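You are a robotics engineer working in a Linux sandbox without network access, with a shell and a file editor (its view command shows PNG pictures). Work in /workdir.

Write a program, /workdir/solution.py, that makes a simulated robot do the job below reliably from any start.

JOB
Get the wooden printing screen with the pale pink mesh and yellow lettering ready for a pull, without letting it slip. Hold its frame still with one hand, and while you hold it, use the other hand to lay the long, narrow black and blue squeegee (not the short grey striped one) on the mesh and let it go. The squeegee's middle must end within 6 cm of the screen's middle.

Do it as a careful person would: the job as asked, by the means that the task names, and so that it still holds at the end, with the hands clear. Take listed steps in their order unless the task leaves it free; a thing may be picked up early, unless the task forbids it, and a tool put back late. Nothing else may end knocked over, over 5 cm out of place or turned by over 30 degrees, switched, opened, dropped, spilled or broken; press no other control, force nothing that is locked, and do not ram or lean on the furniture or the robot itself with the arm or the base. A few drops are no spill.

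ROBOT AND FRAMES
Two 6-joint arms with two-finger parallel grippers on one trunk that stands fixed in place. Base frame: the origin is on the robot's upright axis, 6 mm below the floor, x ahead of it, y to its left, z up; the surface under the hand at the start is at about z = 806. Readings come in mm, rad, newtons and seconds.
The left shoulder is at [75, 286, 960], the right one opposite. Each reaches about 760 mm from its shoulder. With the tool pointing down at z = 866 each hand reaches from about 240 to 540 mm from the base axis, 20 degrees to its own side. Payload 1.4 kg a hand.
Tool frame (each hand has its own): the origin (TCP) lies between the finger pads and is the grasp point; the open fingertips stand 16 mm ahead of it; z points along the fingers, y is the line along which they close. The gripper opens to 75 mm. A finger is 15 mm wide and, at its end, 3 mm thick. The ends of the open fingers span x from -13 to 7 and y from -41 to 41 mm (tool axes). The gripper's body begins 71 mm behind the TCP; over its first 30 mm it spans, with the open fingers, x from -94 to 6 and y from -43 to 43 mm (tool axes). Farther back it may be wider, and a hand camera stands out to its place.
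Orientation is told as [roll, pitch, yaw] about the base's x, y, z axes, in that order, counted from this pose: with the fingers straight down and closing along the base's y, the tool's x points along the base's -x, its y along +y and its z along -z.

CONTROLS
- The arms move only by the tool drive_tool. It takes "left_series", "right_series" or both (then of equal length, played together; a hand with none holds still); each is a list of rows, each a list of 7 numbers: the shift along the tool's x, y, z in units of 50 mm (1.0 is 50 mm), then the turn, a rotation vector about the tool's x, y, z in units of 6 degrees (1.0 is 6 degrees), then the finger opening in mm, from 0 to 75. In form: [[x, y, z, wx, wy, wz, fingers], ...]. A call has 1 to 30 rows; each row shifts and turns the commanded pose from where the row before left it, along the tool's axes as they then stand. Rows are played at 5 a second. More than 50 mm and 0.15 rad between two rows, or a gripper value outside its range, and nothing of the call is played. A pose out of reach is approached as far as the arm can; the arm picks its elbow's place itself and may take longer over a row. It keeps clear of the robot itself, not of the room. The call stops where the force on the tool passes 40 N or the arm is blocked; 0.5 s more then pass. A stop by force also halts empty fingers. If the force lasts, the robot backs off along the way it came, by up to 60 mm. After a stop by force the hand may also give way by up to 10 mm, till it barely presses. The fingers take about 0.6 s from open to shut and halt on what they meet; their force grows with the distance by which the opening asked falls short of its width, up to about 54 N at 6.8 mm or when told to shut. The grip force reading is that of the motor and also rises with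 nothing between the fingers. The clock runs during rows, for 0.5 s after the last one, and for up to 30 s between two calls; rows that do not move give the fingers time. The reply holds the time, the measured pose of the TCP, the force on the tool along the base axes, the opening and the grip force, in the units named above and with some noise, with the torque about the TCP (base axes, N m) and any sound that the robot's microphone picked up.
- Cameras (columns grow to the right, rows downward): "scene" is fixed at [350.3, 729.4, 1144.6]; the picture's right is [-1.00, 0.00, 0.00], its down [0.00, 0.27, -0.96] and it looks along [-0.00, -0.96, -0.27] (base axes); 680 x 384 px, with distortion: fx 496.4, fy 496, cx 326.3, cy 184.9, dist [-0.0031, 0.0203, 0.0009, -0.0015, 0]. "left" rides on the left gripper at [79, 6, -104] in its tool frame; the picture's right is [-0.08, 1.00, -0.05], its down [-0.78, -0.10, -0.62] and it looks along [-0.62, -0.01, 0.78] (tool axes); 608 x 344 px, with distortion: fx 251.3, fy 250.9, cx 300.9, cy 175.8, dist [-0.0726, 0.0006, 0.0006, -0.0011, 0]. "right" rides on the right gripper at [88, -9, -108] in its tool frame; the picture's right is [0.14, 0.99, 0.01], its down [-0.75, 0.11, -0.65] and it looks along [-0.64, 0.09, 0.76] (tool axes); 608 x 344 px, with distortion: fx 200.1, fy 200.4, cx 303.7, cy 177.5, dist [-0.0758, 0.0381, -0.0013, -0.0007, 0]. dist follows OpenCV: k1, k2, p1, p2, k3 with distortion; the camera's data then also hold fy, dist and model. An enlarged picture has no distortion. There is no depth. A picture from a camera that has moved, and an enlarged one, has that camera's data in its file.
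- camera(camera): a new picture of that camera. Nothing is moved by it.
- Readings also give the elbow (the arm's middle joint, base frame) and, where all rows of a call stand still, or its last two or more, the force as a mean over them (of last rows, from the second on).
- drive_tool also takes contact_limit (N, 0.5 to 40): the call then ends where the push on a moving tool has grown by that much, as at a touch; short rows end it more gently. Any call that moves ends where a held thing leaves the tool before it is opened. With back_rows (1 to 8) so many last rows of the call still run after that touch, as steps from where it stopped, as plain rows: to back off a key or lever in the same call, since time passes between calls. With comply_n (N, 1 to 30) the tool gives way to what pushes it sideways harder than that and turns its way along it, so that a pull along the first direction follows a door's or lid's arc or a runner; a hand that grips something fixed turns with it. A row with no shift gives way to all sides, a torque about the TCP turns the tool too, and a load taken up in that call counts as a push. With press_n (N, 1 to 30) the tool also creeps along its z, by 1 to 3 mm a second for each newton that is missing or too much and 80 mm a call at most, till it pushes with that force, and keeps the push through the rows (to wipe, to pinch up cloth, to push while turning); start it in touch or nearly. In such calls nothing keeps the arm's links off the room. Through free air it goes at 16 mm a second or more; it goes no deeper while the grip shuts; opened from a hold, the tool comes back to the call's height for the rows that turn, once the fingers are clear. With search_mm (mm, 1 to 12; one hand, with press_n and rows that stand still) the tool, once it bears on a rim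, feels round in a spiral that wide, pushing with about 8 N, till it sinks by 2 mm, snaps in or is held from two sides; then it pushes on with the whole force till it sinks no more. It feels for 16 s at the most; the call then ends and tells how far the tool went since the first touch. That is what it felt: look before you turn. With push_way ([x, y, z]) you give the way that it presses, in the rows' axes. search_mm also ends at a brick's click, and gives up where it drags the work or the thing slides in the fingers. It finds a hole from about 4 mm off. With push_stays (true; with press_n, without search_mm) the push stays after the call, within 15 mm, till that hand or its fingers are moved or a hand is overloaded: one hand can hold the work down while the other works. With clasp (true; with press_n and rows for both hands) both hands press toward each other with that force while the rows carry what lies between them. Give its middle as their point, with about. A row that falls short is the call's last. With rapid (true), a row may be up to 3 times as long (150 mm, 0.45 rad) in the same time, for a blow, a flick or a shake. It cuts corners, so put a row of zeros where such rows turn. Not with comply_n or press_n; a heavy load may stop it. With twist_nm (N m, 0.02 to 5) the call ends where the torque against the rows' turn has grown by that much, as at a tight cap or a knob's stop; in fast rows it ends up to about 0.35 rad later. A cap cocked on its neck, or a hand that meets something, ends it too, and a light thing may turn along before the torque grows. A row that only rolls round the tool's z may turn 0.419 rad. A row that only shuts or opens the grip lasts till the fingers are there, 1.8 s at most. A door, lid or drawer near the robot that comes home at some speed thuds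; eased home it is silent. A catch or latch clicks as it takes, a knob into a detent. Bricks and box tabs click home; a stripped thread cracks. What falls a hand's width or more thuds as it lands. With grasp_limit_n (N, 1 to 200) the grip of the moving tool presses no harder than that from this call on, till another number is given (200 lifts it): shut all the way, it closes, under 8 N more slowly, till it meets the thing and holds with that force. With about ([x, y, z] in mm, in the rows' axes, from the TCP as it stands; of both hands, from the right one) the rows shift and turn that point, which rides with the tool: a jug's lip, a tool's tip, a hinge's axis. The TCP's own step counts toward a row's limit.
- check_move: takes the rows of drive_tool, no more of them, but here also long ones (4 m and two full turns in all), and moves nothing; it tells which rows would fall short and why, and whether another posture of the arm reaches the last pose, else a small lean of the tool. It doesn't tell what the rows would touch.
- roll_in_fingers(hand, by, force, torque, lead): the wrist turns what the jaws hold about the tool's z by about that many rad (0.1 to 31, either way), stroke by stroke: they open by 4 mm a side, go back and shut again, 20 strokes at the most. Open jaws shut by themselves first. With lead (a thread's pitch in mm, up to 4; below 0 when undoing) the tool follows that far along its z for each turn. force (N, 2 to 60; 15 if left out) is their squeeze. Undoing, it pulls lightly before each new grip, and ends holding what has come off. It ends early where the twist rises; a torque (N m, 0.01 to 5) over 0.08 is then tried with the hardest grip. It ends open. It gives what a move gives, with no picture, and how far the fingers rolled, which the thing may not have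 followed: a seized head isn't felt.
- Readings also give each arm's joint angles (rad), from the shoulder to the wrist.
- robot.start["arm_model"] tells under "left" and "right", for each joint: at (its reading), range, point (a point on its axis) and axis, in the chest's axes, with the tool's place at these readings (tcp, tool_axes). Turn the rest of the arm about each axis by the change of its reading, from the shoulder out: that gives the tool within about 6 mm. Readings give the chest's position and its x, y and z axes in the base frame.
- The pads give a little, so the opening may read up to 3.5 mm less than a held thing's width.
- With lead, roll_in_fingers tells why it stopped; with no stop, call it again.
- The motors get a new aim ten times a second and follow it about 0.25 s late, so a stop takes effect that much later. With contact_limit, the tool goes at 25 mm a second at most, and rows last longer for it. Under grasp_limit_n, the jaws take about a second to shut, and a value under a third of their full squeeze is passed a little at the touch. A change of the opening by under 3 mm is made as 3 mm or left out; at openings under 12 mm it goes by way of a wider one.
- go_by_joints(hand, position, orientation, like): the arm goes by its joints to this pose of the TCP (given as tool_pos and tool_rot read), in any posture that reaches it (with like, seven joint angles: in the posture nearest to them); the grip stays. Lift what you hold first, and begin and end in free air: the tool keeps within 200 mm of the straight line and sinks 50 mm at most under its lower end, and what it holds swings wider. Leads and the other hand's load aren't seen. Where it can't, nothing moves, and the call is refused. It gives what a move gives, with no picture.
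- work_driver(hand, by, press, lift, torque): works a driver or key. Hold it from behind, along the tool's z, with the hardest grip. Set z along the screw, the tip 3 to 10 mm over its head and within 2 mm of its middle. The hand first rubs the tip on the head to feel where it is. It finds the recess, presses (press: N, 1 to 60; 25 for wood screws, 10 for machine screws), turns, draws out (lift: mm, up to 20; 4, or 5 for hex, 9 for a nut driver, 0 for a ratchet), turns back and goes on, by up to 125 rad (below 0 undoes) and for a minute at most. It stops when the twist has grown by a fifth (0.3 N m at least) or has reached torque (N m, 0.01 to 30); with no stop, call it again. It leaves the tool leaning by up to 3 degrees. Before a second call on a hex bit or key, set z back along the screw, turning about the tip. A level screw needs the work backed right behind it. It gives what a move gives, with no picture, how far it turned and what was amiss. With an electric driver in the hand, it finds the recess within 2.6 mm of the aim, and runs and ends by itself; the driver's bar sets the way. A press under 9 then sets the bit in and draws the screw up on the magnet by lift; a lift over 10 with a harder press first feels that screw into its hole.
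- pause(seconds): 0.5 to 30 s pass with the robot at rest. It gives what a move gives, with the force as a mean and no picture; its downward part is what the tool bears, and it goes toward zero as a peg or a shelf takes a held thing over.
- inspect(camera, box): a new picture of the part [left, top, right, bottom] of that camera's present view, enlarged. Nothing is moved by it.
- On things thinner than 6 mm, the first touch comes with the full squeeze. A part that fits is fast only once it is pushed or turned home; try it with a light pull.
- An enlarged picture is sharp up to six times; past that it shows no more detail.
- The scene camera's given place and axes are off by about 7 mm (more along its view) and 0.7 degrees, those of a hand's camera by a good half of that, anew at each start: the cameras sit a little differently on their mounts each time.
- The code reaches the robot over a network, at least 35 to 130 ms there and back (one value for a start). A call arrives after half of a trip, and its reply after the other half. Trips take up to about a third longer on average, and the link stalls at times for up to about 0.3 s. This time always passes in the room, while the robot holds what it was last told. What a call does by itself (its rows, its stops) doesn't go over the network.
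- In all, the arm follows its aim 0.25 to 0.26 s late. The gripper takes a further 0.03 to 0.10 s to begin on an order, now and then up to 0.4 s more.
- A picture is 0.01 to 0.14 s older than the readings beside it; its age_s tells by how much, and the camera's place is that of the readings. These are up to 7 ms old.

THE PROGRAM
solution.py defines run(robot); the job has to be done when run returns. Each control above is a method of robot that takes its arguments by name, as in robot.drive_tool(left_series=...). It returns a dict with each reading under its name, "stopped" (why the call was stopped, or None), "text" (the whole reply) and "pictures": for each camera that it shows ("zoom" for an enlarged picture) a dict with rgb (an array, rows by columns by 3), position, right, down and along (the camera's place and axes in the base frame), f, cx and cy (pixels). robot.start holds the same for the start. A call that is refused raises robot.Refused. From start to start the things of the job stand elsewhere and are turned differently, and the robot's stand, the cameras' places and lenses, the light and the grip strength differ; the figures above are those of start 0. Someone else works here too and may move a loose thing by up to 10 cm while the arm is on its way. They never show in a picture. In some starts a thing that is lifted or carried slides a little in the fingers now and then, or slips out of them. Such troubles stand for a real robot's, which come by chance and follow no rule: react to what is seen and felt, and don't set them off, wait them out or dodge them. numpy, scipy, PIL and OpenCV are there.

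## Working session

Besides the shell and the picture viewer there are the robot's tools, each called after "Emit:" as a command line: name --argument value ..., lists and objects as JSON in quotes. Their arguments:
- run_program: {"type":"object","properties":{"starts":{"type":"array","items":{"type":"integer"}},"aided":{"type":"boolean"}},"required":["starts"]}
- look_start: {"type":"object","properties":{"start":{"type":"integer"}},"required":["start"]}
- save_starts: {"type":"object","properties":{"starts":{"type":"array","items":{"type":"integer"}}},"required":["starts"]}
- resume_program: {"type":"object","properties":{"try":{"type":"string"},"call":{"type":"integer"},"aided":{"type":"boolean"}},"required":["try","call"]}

Start 0 reads:
clock: 0.0
left_tool_pos: [263.9, 67.1, 987.3]
left_tool_rot: [-0.009, 0.003, -0.003]
left_contact_force: [-0.7, 1.2, 0.1]
left_torque: [-0.03, 0.01, -0.01]
left_grip_width: 74.9
left_gripper_force: 0.0
left_joint angles: [0.75, 0.258, 0.0, 1.504, 1.377, 1.562, 0.747]
left_elbow: [124.1, 240.2, 1215.0]
right_tool_pos: [293.1, -157.6, 1010.7]
right_tool_rot: [0.007, 0.003, 0.0]
right_contact_force: [-0.1, -0.2, -0.6]
right_torque: [0.01, 0.02, 0.03]
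right_grip_width: 74.9
right_gripper_force: 0.0
right_joint angles: [0.471, 0.157, 0.0, 1.534, 1.45, 1.564, 0.471]
right_elbow: [114.2, -272.0, 1221.1]
chest position: [-0.2, -0.0, 959.9]
chest axes: [[1.0, 0.0, 0.0], [0.0, 1.0, 0.0], [0.0, 0.0, 1.0]]
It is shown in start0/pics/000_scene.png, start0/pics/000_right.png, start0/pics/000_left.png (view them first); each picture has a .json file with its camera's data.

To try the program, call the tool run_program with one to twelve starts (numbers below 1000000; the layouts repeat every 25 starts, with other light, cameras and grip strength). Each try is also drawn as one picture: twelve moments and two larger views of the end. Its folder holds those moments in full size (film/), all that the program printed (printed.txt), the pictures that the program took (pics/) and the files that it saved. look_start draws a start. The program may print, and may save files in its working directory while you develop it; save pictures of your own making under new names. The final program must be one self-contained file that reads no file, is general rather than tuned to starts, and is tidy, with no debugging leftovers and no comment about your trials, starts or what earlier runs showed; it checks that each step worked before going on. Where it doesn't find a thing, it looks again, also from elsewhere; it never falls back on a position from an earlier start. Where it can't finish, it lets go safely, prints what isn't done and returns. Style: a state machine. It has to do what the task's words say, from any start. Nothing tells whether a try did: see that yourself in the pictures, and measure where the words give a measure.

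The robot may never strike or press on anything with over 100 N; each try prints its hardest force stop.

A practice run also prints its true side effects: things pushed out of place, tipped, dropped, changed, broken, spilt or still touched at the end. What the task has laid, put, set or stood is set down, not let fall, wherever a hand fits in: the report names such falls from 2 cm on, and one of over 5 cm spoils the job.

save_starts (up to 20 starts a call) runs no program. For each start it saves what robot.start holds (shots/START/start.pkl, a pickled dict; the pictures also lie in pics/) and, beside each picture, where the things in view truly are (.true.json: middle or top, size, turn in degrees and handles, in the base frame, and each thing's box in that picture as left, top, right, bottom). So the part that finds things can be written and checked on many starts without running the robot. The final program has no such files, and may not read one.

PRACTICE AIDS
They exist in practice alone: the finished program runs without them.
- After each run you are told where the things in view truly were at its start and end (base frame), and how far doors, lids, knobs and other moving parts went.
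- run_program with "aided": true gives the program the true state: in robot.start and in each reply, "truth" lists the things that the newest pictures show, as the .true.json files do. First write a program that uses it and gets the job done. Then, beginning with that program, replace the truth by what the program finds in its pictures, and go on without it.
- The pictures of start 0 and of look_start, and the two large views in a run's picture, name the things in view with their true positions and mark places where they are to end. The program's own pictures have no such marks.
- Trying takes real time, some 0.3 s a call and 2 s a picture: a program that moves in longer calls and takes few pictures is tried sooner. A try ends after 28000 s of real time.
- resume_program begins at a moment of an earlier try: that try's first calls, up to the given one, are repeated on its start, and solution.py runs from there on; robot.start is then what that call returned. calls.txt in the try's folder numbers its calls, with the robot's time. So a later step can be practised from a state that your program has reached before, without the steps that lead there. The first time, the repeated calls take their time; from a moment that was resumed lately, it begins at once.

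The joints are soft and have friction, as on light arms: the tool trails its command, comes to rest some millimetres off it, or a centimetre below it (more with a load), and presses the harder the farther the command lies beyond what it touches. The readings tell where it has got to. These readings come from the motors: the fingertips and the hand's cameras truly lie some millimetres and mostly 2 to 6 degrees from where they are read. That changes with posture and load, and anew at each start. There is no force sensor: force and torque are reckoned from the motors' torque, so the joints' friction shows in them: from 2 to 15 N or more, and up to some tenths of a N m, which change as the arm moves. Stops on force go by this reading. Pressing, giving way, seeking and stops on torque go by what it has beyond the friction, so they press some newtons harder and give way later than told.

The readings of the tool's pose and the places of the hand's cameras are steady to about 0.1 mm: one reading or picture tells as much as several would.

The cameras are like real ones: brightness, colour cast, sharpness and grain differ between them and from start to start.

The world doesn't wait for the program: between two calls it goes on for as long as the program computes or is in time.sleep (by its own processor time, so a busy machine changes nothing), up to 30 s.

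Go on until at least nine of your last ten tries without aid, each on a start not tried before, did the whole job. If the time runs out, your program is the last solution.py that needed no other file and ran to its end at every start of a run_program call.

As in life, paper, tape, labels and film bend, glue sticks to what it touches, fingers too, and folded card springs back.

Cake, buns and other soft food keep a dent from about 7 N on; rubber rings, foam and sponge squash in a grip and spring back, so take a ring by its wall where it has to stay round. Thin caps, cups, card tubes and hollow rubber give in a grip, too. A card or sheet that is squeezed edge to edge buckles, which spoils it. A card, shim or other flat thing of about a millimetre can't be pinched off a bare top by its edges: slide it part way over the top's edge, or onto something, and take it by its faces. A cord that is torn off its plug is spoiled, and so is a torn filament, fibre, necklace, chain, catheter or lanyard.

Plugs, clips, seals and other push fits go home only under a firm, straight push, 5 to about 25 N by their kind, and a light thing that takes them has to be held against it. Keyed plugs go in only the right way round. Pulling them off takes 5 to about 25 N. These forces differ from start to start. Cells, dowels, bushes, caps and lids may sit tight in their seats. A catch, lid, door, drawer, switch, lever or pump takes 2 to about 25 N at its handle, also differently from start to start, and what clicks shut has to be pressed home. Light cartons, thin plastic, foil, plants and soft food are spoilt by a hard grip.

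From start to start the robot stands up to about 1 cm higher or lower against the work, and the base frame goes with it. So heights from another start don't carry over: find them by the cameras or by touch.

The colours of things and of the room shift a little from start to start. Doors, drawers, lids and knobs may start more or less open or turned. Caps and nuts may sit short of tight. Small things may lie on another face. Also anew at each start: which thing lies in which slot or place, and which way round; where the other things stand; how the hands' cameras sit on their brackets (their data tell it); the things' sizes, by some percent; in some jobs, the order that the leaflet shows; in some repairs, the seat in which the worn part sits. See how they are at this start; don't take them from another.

```bash
cd /workdir; ls -laR . | head -50; cat start0/pics/*.json; nproc; python3 -c "import cv2,scipy,numpy;print(cv2.__version__,scipy.__version__,numpy.__version__)"
```

```text
.:
total 16
drwxr-xr-x  4 agent agent 4096 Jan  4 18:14 .
drwxr-xr-x 22 root  root  4096 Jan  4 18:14 ..
drwxr-xr-x  2 agent agent 4096 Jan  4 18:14 pics
drwxr-xr-x  3 agent agent 4096 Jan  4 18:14 start0

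./pics:
total 8
drwxr-xr-x 2 agent agent 4096 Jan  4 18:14 .
drwxr-xr-x 4 agent agent 4096 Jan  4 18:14 ..

./start0:
total 12
drwxr-xr-x 3 agent agent 4096 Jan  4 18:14 .
drwxr-xr-x 4 agent agent 4096 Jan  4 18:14 ..
drwxr-xr-x 2 agent agent 4096 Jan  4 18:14 pics

./start0/pics:
total 952
drwxr-xr-x 2 agent agent   4096 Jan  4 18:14 .
drwxr-xr-x 3 agent agent   4096 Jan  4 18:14 ..
-rw-r--r-- 1 agent agent    275 Jan  1  1970 000_left.json
-rw-r--r-- 1 agent agent 253013 Jan  1  1970 000_left.png
-rw-r--r-- 1 agent agent    273 Jan  1  1970 000_right.json
-rw-r--r-- 1 agent agent 316144 Jan  1  1970 000_right.png
-rw-r--r-- 1 agent agent    271 Jan  1  1970 000_scene.json
-rw-r--r-- 1 agent agent 377086 Jan  1  1970 000_scene.png
{"position": [185.4, 76.2, 1090.9], "right": [0.0868, 0.9953, 0.0425], "down": [0.7786, -0.0945, 0.6204], "along": [0.6214, -0.0208, -0.7832], "f": 251.3, "cx": 300.9, "cy": 175.8, "fy": 250.9, "dist": [-0.0726, 0.0006, 0.0006, -0.0011, 0], "model": "radial", "age_s": 0.114}{"position": [205.4, -167.4, 1119.5], "right": [-0.1417, 0.9899, 0.0004], "down": [0.7524, 0.1074, 0.65], "along": [0.6433, 0.0923, -0.76], "f": 200.1, "cx": 303.7, "cy": 177.5, "fy": 200.4, "dist": [-0.0758, 0.0381, -0.0013, -0.0007, 0], "model": "radial", "age_s": 0.125}{"position": [350.3, 729.4, 1144.6], "right": [-1.0, 0.0032, 0.0], "down": [0.0009, 0.2726, -0.9621], "along": [-0.003, -0.9621, -0.2726], "f": 496.4, "cx": 326.3, "cy": 184.9, "fy": 496.0, "dist": [-0.0031, 0.0203, 0.0009, -0.0015, 0], "model": "radial", "age_s": 0.113}2
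4.12.0 1.16.1 2.3.5
```

View /workdir/start0/pics/000_scene.png

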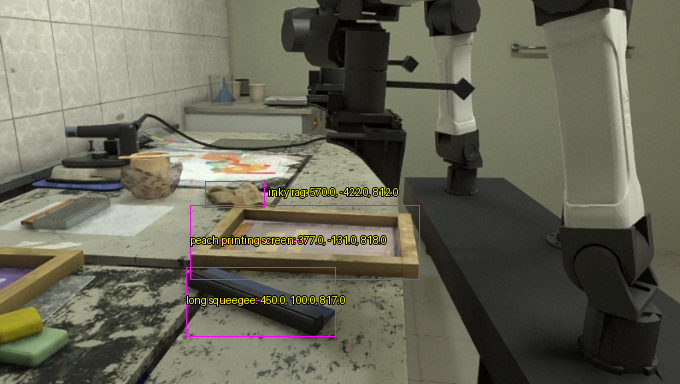

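View /workdir/start0/pics/000_right.png

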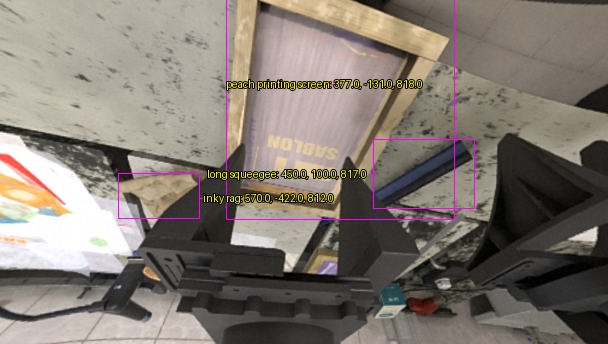

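View /workdir/start0/pics/000_left.png

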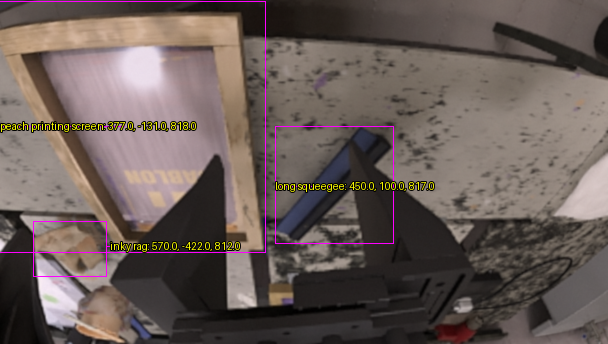

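Emit:
save_starts --starts '[0,1,2,3,4,5,6,7,8,9,10,11,12,13,14]'

```text
shots/0: start.pkl, pics/000_scene.true.json, pics/000_right.true.json, pics/000_left.true.json
shots/1: start.pkl, pics/000_scene.true.json, pics/000_right.true.json, pics/000_left.true.json
shots/2: start.pkl, pics/000_scene.true.json, pics/000_right.true.json, pics/000_left.true.json
shots/3: start.pkl, pics/000_scene.true.json, pics/000_right.true.json, pics/000_left.true.json
shots/4: start.pkl, pics/000_scene.true.json, pics/000_right.true.json, pics/000_left.true.json
shots/5: start.pkl, pics/000_scene.true.json, pics/000_right.true.json, pics/000_left.true.json
shots/6: start.pkl, pics/000_scene.true.json, pics/000_right.true.json, pics/000_left.true.json
shots/7: start.pkl, pics/000_scene.true.json, pics/000_right.true.json, pics/000_left.true.json
shots/8: start.pkl, pics/000_scene.true.json, pics/000_right.true.json, pics/000_left.true.json
shots/9: start.pkl, pics/000_scene.true.json, pics/000_right.true.json, pics/000_left.true.json
shots/10: start.pkl, pics/000_scene.true.json, pics/000_right.true.json, pics/000_left.true.json
shots/11: start.pkl, pics/000_scene.true.json, pics/000_right.true.json, pics/000_left.true.json
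shots/12: start.pkl, pics/000_scene.true.json, pics/000_right.true.json, pics/000_left.true.json
shots/13: start.pkl, pics/000_scene.true.json, pics/000_right.true.json, pics/000_left.true.json
shots/14: start.pkl, pics/000_scene.true.json, pics/000_right.true.json, pics/000_left.true.json
```

```bash
cd /workdir; ls shots/0/pics; cat shots/0/pics/*.true.json; python3 -c "
import pickle,json,numpy as np
d=pickle.load(open('shots/0/start.pkl','rb'))
for k,v in d.items():
    if k=='pictures':
        for c,p in v.items(): print(c,{a:(b if a!='rgb' else b.shape) for a,b in p.items()})
    else: print(k,repr(v))
for s in range(15):
    d=pickle.load(open(f'shots/{s}/start.pkl','rb'))
    print(s,d['left_tool_pos'],d['left_tool_rot'],d['right_tool_pos'],d['right_tool_rot'],d['pictures']['scene']['position'],d['pictures']['scene']['along'],[ (p['f'],p['rgb'].shape) for p in d['pictures'].values()])
"
```

```text
000_left.json
000_left.png
000_left.true.json
000_right.json
000_right.png
000_right.true.json
000_scene.json
000_scene.png
000_scene.true.json
{"time_s": 0.0, "things": [{"name": "peach printing screen", "centre": [377.0, -131.0, 818.0], "size": [271.0, 375.0, 25.0], "yaw": -96.0, "tilt": 0, "foot_top_z": [806.0, 831.0], "box": [-16, 1, 265, 252]}, {"name": "long squeegee", "centre": [450.0, 100.0, 817.0], "size": [235.0, 52.0, 22.0], "yaw": 145.0, "tilt": 0, "foot_top_z": [806.0, 828.0], "box": [275, 126, 393, 243]}, {"name": "inky rag", "centre": [570.0, -422.0, 812.0], "corners": [[660.0, -471.0, 806.0], [604.0, -358.0, 810.0], [497.0, -348.0, 809.0], [547.0, -510.0, 811.0]], "top_z": 830.0, "own_corners": [[597.0, -403.0, 806.0], [660.0, -471.0, 806.0], [604.0, -471.0, 807.0], [529.0, -335.0, 807.0]], "lies_open": 0.55, "box": [33, 221, 106, 276]}]}{"time_s": 0.0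, "things": [{"name": "peach printing screen", "centre": [377.0, -131.0, 818.0], "size": [271.0, 375.0, 25.0], "yaw": -96.0, "tilt": 0, "foot_top_z": [806.0, 831.0], "box": [226, -49, 454, 219]}, {"name": "long squeegee", "centre": [450.0, 100.0, 817.0], "size": [235.0, 52.0, 22.0], "yaw": 145.0, "tilt": 0, "foot_top_z": [806.0, 828.0], "box": [373, 139, 474, 208]}, {"name": "inky rag", "centre": [570.0, -422.0, 812.0], "corners": [[660.0, -471.0, 806.0], [604.0, -358.0, 810.0], [497.0, -348.0, 809.0], [547.0, -510.0, 811.0]], "top_z": 830.0, "own_corners": [[597.0, -403.0, 806.0], [660.0, -471.0, 806.0], [604.0, -471.0, 807.0], [529.0, -335.0, 807.0]], "lies_open": 0.55, "box": [118, 173, 199, 218]}]}{"time_s": 0.0, "things": [{"name": "peach printing screen", "centre": [377.0, -131.0, 818.0], "size": [271.0, 375.0, 25.0], "yaw": -96.0, "tilt": 0, "foot_top_z": [806.0, 831.0], "box": [190, 205, 419, 279]}, {"name": "long squeegee", "centre": [450.0, 100.0, 817.0], "size": [235.0, 52.0, 22.0], "yaw": 145.0, "tilt": 0, "foot_top_z": [806.0, 828.0], "box": [186, 267, 335, 336]}, {"name": "inky rag", "centre": [570.0, -422.0, 812.0], "corners": [[660.0, -471.0, 806.0], [604.0, -358.0, 810.0], [497.0, -348.0, 809.0], [547.0, -510.0, 811.0]], "top_z": 830.0, "own_corners": [[597.0, -403.0, 806.0], [660.0, -471.0, 806.0], [604.0, -471.0, 807.0], [529.0, -335.0, 807.0]], "lies_open": 0.55, "box": [205, 181, 264, 207]}]}stopped None
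text 'clock: 0.0\nleft_tool_pos: [263.9, 67.1, 987.3]\nleft_tool_rot: [-0.009, 0.003, -0.003]\nleft_contact_force: [-0.7, 1.2, 0.1]\nleft_torque: [-0.03, 0.01, -0.01]\nleft_grip_width: 74.9\nleft_gripper_force: 0.0\nleft_joint angles: [0.75, 0.258, 0.0, 1.504, 1.377, 1.562, 0.747]\nleft_elbow: [124.1, 240.2, 1215.0]\nright_tool_pos: [293.1, -157.6, 1010.7]\nright_tool_rot: [0.007, 0.003, 0.0]\nright_contact_force: [-0.1, -0.2, -0.6]\nright_torque: [0.01, 0.02, 0.03]\nright_grip_width: 74.9\nright_gripper_force: 0.0\nright_joint angles: [0.471, 0.157, 0.0, 1.534, 1.45, 1.564, 0.471]\nright_elbow: [114.2, -272.0, 1221.1]\nchest position: [-0.2, -0.0, 959.9]\nchest axes: [[1.0, 0.0, 0.0], [0.0, 1.0, 0.0], [0.0, 0.0, 1.0]]'
clock 0.0
left_tool_pos [263.9, 67.1, 987.3]
left_tool_rot [-0.009, 0.003, -0.003]
left_contact_force [-0.7, 1.2, 0.1]
left_torque [-0.03, 0.01, -0.01]
left_grip_width 74.9
left_gripper_force 0.0
left_joint angles [0.75, 0.258, 0.0, 1.504, 1.377, 1.562, 0.747]
left_elbow [124.1, 240.2, 1215.0]
right_tool_pos [293.1, -157.6, 1010.7]
right_tool_rot [0.007, 0.003, 0.0]
right_contact_force [-0.1, -0.2, -0.6]
right_torque [0.01, 0.02, 0.03]
right_grip_width 74.9
right_gripper_force 0.0
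right_joint angles [0.471, 0.157, 0.0, 1.534, 1.45, 1.564, 0.471]
right_elbow [114.2, -272.0, 1221.1]
chest position [-0.2, -0.0, 959.9]
chest axes [[1.0, 0.0, 0.0], [0.0, 1.0, 0.0], [0.0, 0.0, 1.0]]
scene {'position': array([ 350.3,  729.4, 1144.6]), 'right': array([-1.    ,  0.0032,  0.    ]), 'down': array([ 9.000e-04,  2.726e-01, -9.621e-01]), 'along': array([-0.003 , -0.9621, -0.2726]), 'f': 496.4, 'cx': 326.3, 'cy': 184.9, 'fy': 496.0, 'dist': array([-0.0031,  0.0203,  0.0009, -0.0015,  0.    ]), 'model': 'radial', 'age_s': 0.113, 'rgb': (384, 680, 3)}
right {'position': array([ 205.4, -167.4, 1119.5]), 'right': array([-1.417e-01,  9.899e-01,  4.000e-04]), 'down': array([0.7524, 0.1074, 0.65  ]), 'along': array([ 0.6433,  0.0923, -0.76  ]), 'f': 200.1, 'cx': 303.7, 'cy': 177.5, 'fy': 200.4, 'dist': array([-0.0758,  0.0381, -0.0013, -0.0007,  0.    ]), 'model': 'radial', 'age_s': 0.125, 'rgb': (344, 608, 3)}
left {'position': array([ 185.4,   76.2, 1090.9]), 'right': array([0.0868, 0.9953, 0.0425]), 'down': array([ 0.7786, -0.0945,  0.6204]), 'along': array([ 0.6214, -0.0208, -0.7832]), 'f': 251.3, 'cx': 300.9, 'cy': 175.8, 'fy': 250.9, 'dist': array([-0.0726,  0.0006,  0.0006, -0.0011,  0.    ]), 'model': 'radial', 'age_s': 0.114, 'rgb': (344, 608, 3)}
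arm_model {'left': {'at': [0.75119, 0.25796, 0.0, 1.50378, 1.37619, 1.56277, 0.7477], 'range': [[-2.58309, 3.01942], [-1.53589, 2.05949], [0.0, 0.0], [0.03491, 3.05433], [-1.53589, 1.53589], [0.03491, 3.10669], [-2.05949, 2.05949]], 'point': [[60.0, 300.0, -40.9], [74.6, 286.3, 0.0], [74.6, 286.3, 0.0], [123.8, 240.4, 255.3], [308.0, 68.4, 267.6], [337.1, 41.3, 193.8], [308.1, 68.0, 158.3]], 'axis': [[0.0, 0.0, -1.0], [0.6825, 0.7309, 0.0], [0.0, 0.0, 0.0], [0.6825, 0.7309, 0.0], [0.6825, 0.7309, 0.0], [0.7309, -0.6825, 0.0035], [0.0029, 0.0082, 1.0]], 'slides': [False, False, False, False, False, False, False], 'tcp': [263.7, 67.0, 27.5], 'tool_axes': [[-1.0, 0.0034, 0.0029], [0.0034, 1.0, -0.0082], [-0.0029, -0.0082, -1.0]]}, 'right': {'at': [0.47054, 0.15638, 0.0, 1.53414, 1.45054, 1.56347, 0.47089], 'range': [[-2.58309, 3.01942], [-1.53589, 2.05949], [0.0, 0.0], [0.03491, 3.05433], [-1.53589, 1.53589], [0.03491, 3.10669], [-2.05949, 2.05949]], 'point': [[60.0, -300.0, -40.9], [77.8, -290.9, 0.0], [77.8, -290.9, 0.0], [114.5, -272.3, 260.8], [337.7, -158.8, 291.1], [372.9, -140.9, 217.1], [337.6, -158.5, 181.8]], 'axis': [[0.0, 0.0, 1.0], [-0.4533, 0.8913, 0.0], [0.0, 0.0, 0.0], [-0.4533, 0.8913, 0.0], [-0.4533, 0.8913, 0.0], [-0.8913, -0.4533, -0.0004], [-0.0029, 0.0067, -1.0]], 'slides': [False, False, False, False, False, False, False], 'tcp': [293.2, -157.6, 50.9], 'tool_axes': [[-1.0, 0.0005, 0.0029], [0.0005, 1.0, 0.0067], [-0.0029, 0.0067, -1.0]]}}
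0 [263.9, 67.1, 987.3] [-0.009, 0.003, -0.003] [293.1, -157.6, 1010.7] [0.007, 0.003, 0.0] [ 350.3  729.4 1144.6] [-0.003  -0.9621 -0.2726] [(496.4, (384, 680, 3)), (200.1, (344, 608, 3)), (251.3, (344, 608, 3))]
1 [264.7, 64.3, 987.7] [-0.01, 0.0, -0.004] [332.4, -211.2, 987.0] [0.01, -0.002, 0.0] [ 966.2  549.6 1245.7] [-0.6225 -0.6993 -0.3515] [(516.6, (384, 680, 3)), (180.7, (344, 608, 3)), (167.0, (344, 608, 3))]
2 [317.5, 275.2, 975.6] [-0.009, 0.0, -0.002] [303.8, -300.5, 975.7] [-0.009, 0.007, 0.009] [1002.8  633.7 1305.4] [-0.6918 -0.5931 -0.4119] [(501.4, (384, 680, 3)), (179.6, (344, 608, 3)), (129.1, (344, 608, 3))]
3 [268.5, 52.2, 980.5] [0.001, -0.007, -0.005] [338.9, -199.7, 980.1] [0.006, 0.005, 0.002] [ 1138.5 -1056.3  1254.9] [-0.5582  0.7745 -0.2977] [(501.4, (384, 680, 3)), (128.4, (344, 608, 3)), (156.1, (344, 608, 3))]
4 [263.1, 68.2, 979.6] [-0.009, 0.003, -0.004] [324.1, -223.7, 979.2] [0.006, 0.002, 0.0] [ 945.4  529.  1195.4] [-0.6666 -0.6774 -0.3112] [(511.5, (384, 680, 3)), (154.4, (344, 608, 3)), (136.3, (344, 608, 3))]
5 [315.6, 109.5, 991.2] [0.004, -0.007, -0.004] [298.0, -159.5, 1032.9] [0.005, -0.023, 0.002] [ 711.1  639.3 1308.4] [-0.4492 -0.7759 -0.4429] [(496.4, (384, 680, 3)), (138.7, (344, 608, 3)), (171.7, (344, 608, 3))]
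6 [259.8, 80.4, 1018.9] [-0.009, 0.002, -0.003] [235.3, -491.3, 1015.0] [-0.014, 0.004, -0.004] [1134.3  270.3 1297.9] [-0.8241 -0.3753 -0.4242] [(511.5, (384, 680, 3)), (127.6, (344, 608, 3)), (186.1, (344, 608, 3))]
7 [331.5, 213.3, 975.4] [-0.005, -0.004, -0.002] [291.7, -417.3, 994.5] [-0.01, 0.005, -0.002] [ 967.5  621.7 1259.6] [-0.6983 -0.5996 -0.3909] [(496.4, (384, 680, 3)), (271.9, (344, 608, 3)), (126.1, (344, 608, 3))]
8 [318.3, 103.6, 974.1] [0.005, -0.002, 0.0] [242.1, -485.6, 1000.5] [-0.012, 0.001, -0.003] [1050.9  364.3 1262.7] [-0.7223 -0.5449 -0.4258] [(501.4, (384, 680, 3)), (136.1, (344, 608, 3)), (119.7, (344, 608, 3))]
9 [290.1, 268.3, 980.8] [-0.009, -0.01, 0.002] [267.2, -50.2, 1007.5] [0.007, 0.002, 0.003] [ 944.5  573.3 1219.9] [-0.7485 -0.5426 -0.3813] [(501.4, (384, 680, 3)), (143.4, (344, 608, 3)), (142.6, (344, 608, 3))]
10 [312.9, 116.8, 988.7] [-0.002, -0.005, -0.005] [295.9, -152.8, 988.0] [0.007, 0.0, 0.002] [ 800.9 -739.9 1130.7] [-0.4907  0.822  -0.2891] [(502.1, (384, 680, 3)), (235.1, (344, 608, 3)), (186.5, (344, 608, 3))]
11 [313.7, 110.5, 973.3] [-0.012, -0.002, -0.004] [341.6, -195.0, 972.2] [-0.009, 0.009, 0.0] [ 847.4  616.4 1185.2] [-0.4508 -0.8318 -0.3239] [(511.5, (384, 680, 3)), (152.1, (344, 608, 3)), (159.9, (344, 608, 3))]
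12 [311.4, 118.7, 979.8] [-0.014, -0.005, -0.002] [291.4, -162.5, 978.9] [0.007, -0.002, -0.002] [1021.3  427.3 1122.2] [-0.7697 -0.5807 -0.2655] [(501.4, (384, 680, 3)), (234.8, (344, 608, 3)), (136.9, (344, 608, 3))]
13 [270.4, 42.0, 990.5] [0.0, -0.009, -0.003] [296.6, -259.3, 989.3] [0.009, -0.002, -0.002] [ 884.7  398.5 1262.8] [-0.664  -0.6298 -0.4032] [(496.4, (384, 680, 3)), (136.5, (344, 608, 3)), (128.0, (344, 608, 3))]
14 [259.3, 88.8, 994.8] [0.004, -0.007, -0.003] [300.0, -144.1, 974.7] [0.007, -0.001, 0.002] [1080.9 -395.6 1199.3] [-0.8181  0.4182 -0.3947] [(453.8, (384, 680, 3)), (147.7, (344, 608, 3)), (171.4, (344, 608, 3))]
```

Emit:
save_starts --starts '[15,16,17,18,19,20,21,22,23,24,25,26,27,28,29,30,31,32,33,34]'

```text
shots/15: start.pkl, pics/000_scene.true.json, pics/000_right.true.json, pics/000_left.true.json
shots/16: start.pkl, pics/000_scene.true.json, pics/000_right.true.json, pics/000_left.true.json
shots/17: start.pkl, pics/000_scene.true.json, pics/000_right.true.json, pics/000_left.true.json
shots/18: start.pkl, pics/000_scene.true.json, pics/000_right.true.json, pics/000_left.true.json
shots/19: start.pkl, pics/000_scene.true.json, pics/000_right.true.json, pics/000_left.true.json
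shots/20: start.pkl, pics/000_scene.true.json, pics/000_right.true.json, pics/000_left.true.json
shots/21: start.pkl, pics/000_scene.true.json, pics/000_right.true.json, pics/000_left.true.json
shots/22: start.pkl, pics/000_scene.true.json, pics/000_right.true.json, pics/000_left.true.json
shots/23: start.pkl, pics/000_scene.true.json, pics/000_right.true.json, pics/000_left.true.json
shots/24: start.pkl, pics/000_scene.true.json, pics/000_right.true.json, pics/000_left.true.json
shots/25: start.pkl, pics/000_scene.true.json, pics/000_right.true.json, pics/000_left.true.json
shots/26: start.pkl, pics/000_scene.true.json, pics/000_right.true.json, pics/000_left.true.json
shots/27: start.pkl, pics/000_scene.true.json, pics/000_right.true.json, pics/000_left.true.json
shots/28: start.pkl, pics/000_scene.true.json, pics/000_right.true.json, pics/000_left.true.json
shots/29: start.pkl, pics/000_scene.true.json, pics/000_right.true.json, pics/000_left.true.json
shots/30: start.pkl, pics/000_scene.true.json, pics/000_right.true.json, pics/000_left.true.json
shots/31: start.pkl, pics/000_scene.true.json, pics/000_right.true.json, pics/000_left.true.json
shots/32: start.pkl, pics/000_scene.true.json, pics/000_right.true.json, pics/000_left.true.json
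shots/33: start.pkl, pics/000_scene.true.json, pics/000_right.true.json, pics/000_left.true.json
shots/34: start.pkl, pics/000_scene.true.json, pics/000_right.true.json, pics/000_left.true.json
```

```bash
cd /workdir; mkdir -p dev; cat > dev/mont.py <<'E'
import pickle,json,numpy as np,cv2,sys,glob
def truth(s):
    t={}
    for f in glob.glob(f'/workdir/shots/{s}/pics/*.true.json'):
        for x in json.load(open(f))['things']: t[x['name']]=x
    return t
if __name__=='__main__':
  for g in range(0,25,5):
    rows=[]
    for s in range(g,g+5):
        d=pickle.load(open(f'shots/{s}/start.pkl','rb'))
        ims=[cv2.resize(d['pictures'][c]['rgb'],(608,344)) for c in ('scene','left','right')]
        r=np.hstack(ims).copy(); cv2.putText(r,str(s),(5,25),0,1,(255,0,0),2); rows.append(r)
    cv2.imwrite(f'dev/m{g}.jpg',np.vstack(rows)[...,::-1])
  for s in range(35):
    t=truth(s)
    print(s,*[(k[:8],v['centre'],v.get('size'),v.get('yaw'),v.get('foot_top_z')) if k[0]!='i' else v['centre'] for k,v in t.items()])
E
python3 dev/mont.py
```

```text
0 ('peach pr', [377.0, -131.0, 818.0], [271.0, 375.0, 25.0], -96.0, [806.0, 831.0]) ('long squ', [450.0, 100.0, 817.0], [235.0, 52.0, 22.0], 145.0, [806.0, 828.0]) [570.0, -422.0, 812.0]
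1 ('peach pr', [470.0, -135.0, 818.0], [271.0, 375.0, 25.0], 84.0, [806.0, 831.0]) ('long squ', [452.0, 146.0, 817.0], [235.0, 52.0, 22.0], 47.0, [806.0, 828.0])
2 ('peach pr', [384.0, -58.0, 807.0], [271.0, 375.0, 25.0], 40.0, [794.0, 819.0]) ('long squ', [334.0, 354.0, 805.0], [235.0, 52.0, 22.0], -81.0, [794.0, 816.0]) [614.0, -426.0, 801.0] ('sponge', [688.0, 220.0, 825.0], None, None, None) ('cotton t', [382.0, 665.0, 795.0], None, None, None)
3 ('peach pr', [490.0, -189.0, 811.0], [271.0, 375.0, 25.0], 116.0, [799.0, 824.0]) ('long squ', [511.0, 193.0, 810.0], [235.0, 52.0, 22.0], 92.0, [799.0, 821.0])
4 ('peach pr', [397.0, -155.0, 810.0], [271.0, 375.0, 25.0], 78.0, [798.0, 823.0]) ('long squ', [438.0, 156.0, 809.0], [235.0, 52.0, 22.0], 27.0, [798.0, 820.0]) [609.0, -430.0, 805.0]
5 ('peach pr', [379.0, -159.0, 822.0], [271.0, 375.0, 25.0], -102.0, [809.0, 834.0]) ('long squ', [384.0, 147.0, 820.0], [235.0, 52.0, 22.0], 33.0, [809.0, 831.0])
6 ('peach pr', [436.0, -203.0, 819.0], [271.0, 375.0, 25.0], -16.0, [807.0, 832.0]) ('long squ', [488.0, 202.0, 818.0], [235.0, 52.0, 22.0], -54.0, [807.0, 829.0])
7 ('peach pr', [409.0, -38.0, 806.0], [271.0, 375.0, 25.0], 93.0, [794.0, 819.0]) ('long squ', [369.0, 337.0, 805.0], [235.0, 52.0, 22.0], -77.0, [794.0, 816.0]) [645.0, -334.0, 801.0] ('sponge', [716.0, 312.0, 824.0], None, None, None) ('transfer', [643.0, -588.0, 794.0], None, None, None)
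8 ('peach pr', [478.0, -150.0, 805.0], [271.0, 375.0, 25.0], 72.0, [793.0, 818.0]) ('long squ', [505.0, 125.0, 804.0], [235.0, 52.0, 22.0], -160.0, [793.0, 815.0])
9 ('peach pr', [316.0, -80.0, 812.0], [271.0, 375.0, 25.0], -172.0, [800.0, 825.0]) ('long squ', [332.0, 422.0, 811.0], [235.0, 52.0, 22.0], -174.0, [800.0, 822.0]) ('sponge', [658.0, 315.0, 830.0], None, None, None)
10 ('peach pr', [441.0, -160.0, 819.0], [271.0, 375.0, 25.0], 4.0, [807.0, 832.0]) ('long squ', [471.0, 199.0, 818.0], [235.0, 52.0, 22.0], 43.0, [807.0, 829.0])
11 ('peach pr', [540.0, -122.0, 804.0], [271.0, 375.0, 25.0], -63.0, [791.0, 816.0]) ('long squ', [489.0, 103.0, 802.0], [235.0, 52.0, 22.0], -178.0, [791.0, 813.0])
12 ('peach pr', [408.0, -148.0, 810.0], [271.0, 375.0, 25.0], 5.0, [798.0, 823.0]) ('long squ', [481.0, 189.0, 809.0], [235.0, 52.0, 22.0], -175.0, [798.0, 820.0])
13 ('peach pr', [386.0, -166.0, 821.0], [271.0, 375.0, 25.0], -99.0, [808.0, 833.0]) ('long squ', [375.0, 48.0, 819.0], [235.0, 52.0, 22.0], -16.0, [808.0, 830.0]) [594.0, -439.0, 815.0]
14 ('peach pr', [407.0, -129.0, 806.0], [271.0, 375.0, 25.0], -101.0, [793.0, 818.0]) ('long squ', [365.0, 122.0, 804.0], [235.0, 52.0, 22.0], 177.0, [793.0, 815.0])
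15 ('peach pr', [431.0, -271.0, 816.0], [271.0, 375.0, 25.0], -173.0, [804.0, 829.0]) ('long squ', [486.0, 194.0, 815.0], [235.0, 52.0, 22.0], 64.0, [804.0, 826.0])
16 ('peach pr', [530.0, -191.0, 811.0], [271.0, 375.0, 25.0], -118.0, [799.0, 824.0]) ('long squ', [528.0, 223.0, 810.0], [235.0, 52.0, 22.0], -108.0, [799.0, 821.0])
17 ('peach pr', [500.0, -224.0, 816.0], [271.0, 375.0, 25.0], -172.0, [803.0, 828.0]) ('long squ', [477.0, 239.0, 814.0], [235.0, 52.0, 22.0], -2.0, [803.0, 825.0])
18 ('peach pr', [467.0, -146.0, 815.0], [271.0, 375.0, 25.0], 86.0, [802.0, 827.0]) ('long squ', [410.0, 140.0, 813.0], [235.0, 52.0, 22.0], 26.0, [802.0, 824.0])
19 ('peach pr', [556.0, -143.0, 813.0], [271.0, 375.0, 25.0], 92.0, [800.0, 825.0]) ('long squ', [416.0, 120.0, 811.0], [235.0, 52.0, 22.0], -83.0, [800.0, 822.0])
20 ('peach pr', [493.0, -165.0, 814.0], [271.0, 375.0, 25.0], -75.0, [801.0, 826.0]) ('long squ', [497.0, 180.0, 812.0], [235.0, 52.0, 22.0], 147.0, [801.0, 823.0])
21 ('peach pr', [534.0, -143.0, 820.0], [271.0, 375.0, 25.0], -155.0, [807.0, 832.0]) ('long squ', [444.0, 190.0, 818.0], [235.0, 52.0, 22.0], 26.0, [807.0, 829.0]) [648.0, -471.0, 814.0]
22 ('peach pr', [543.0, -155.0, 806.0], [271.0, 375.0, 25.0], -62.0, [793.0, 818.0]) ('long squ', [553.0, 193.0, 804.0], [235.0, 52.0, 22.0], -41.0, [793.0, 815.0])
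23 ('peach pr', [459.0, -183.0, 812.0], [271.0, 375.0, 25.0], -172.0, [799.0, 824.0]) ('long squ', [434.0, 196.0, 810.0], [235.0, 52.0, 22.0], 95.0, [799.0, 821.0])
24 ('peach pr', [392.0, -136.0, 803.0], [271.0, 375.0, 25.0], 95.0, [791.0, 816.0]) ('long squ', [477.0, 161.0, 802.0], [235.0, 52.0, 22.0], 84.0, [791.0, 813.0]) [649.0, -378.0, 797.0] ('sponge', [683.0, 271.0, 821.0], None, None, None)
25 ('peach pr', [377.0, -131.0, 818.0], [271.0, 375.0, 25.0], -96.0, [806.0, 831.0]) ('long squ', [450.0, 100.0, 817.0], [235.0, 52.0, 22.0], 145.0, [806.0, 828.0]) [570.0, -422.0, 812.0]
26 ('peach pr', [470.0, -135.0, 818.0], [271.0, 375.0, 25.0], 84.0, [806.0, 831.0]) ('long squ', [452.0, 146.0, 817.0], [235.0, 52.0, 22.0], 47.0, [806.0, 828.0])
27 ('peach pr', [384.0, -58.0, 807.0], [271.0, 375.0, 25.0], 40.0, [794.0, 819.0]) ('long squ', [334.0, 354.0, 805.0], [235.0, 52.0, 22.0], -81.0, [794.0, 816.0]) [614.0, -426.0, 801.0] ('sponge', [688.0, 220.0, 825.0], None, None, None)
28 ('peach pr', [490.0, -189.0, 811.0], [271.0, 375.0, 25.0], 116.0, [799.0, 824.0]) ('long squ', [511.0, 193.0, 810.0], [235.0, 52.0, 22.0], 92.0, [799.0, 821.0])
29 ('peach pr', [397.0, -155.0, 810.0], [271.0, 375.0, 25.0], 78.0, [798.0, 823.0]) ('long squ', [438.0, 156.0, 809.0], [235.0, 52.0, 22.0], 27.0, [798.0, 820.0])
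30 ('peach pr', [379.0, -159.0, 822.0], [271.0, 375.0, 25.0], -102.0, [809.0, 834.0]) ('long squ', [384.0, 147.0, 820.0], [235.0, 52.0, 22.0], 33.0, [809.0, 831.0]) [621.0, -451.0, 816.0]
31 ('peach pr', [436.0, -203.0, 819.0], [271.0, 375.0, 25.0], -16.0, [807.0, 832.0]) ('long squ', [488.0, 202.0, 818.0], [235.0, 52.0, 22.0], -54.0, [807.0, 829.0])
32 ('peach pr', [409.0, -38.0, 806.0], [271.0, 375.0, 25.0], 93.0, [794.0, 819.0]) ('long squ', [369.0, 337.0, 805.0], [235.0, 52.0, 22.0], -77.0, [794.0, 816.0]) [645.0, -334.0, 801.0] ('transfer', [643.0, -588.0, 794.0], None, None, None)
33 ('peach pr', [478.0, -150.0, 805.0], [271.0, 375.0, 25.0], 72.0, [793.0, 818.0]) ('long squ', [505.0, 125.0, 804.0], [235.0, 52.0, 22.0], -160.0, [793.0, 815.0])
34 ('peach pr', [316.0, -80.0, 812.0], [271.0, 375.0, 25.0], -172.0, [800.0, 825.0]) ('long squ', [332.0, 422.0, 811.0], [235.0, 52.0, 22.0], -174.0, [800.0, 822.0]) ('sponge', [658.0, 315.0, 830.0], None, None, None)
```

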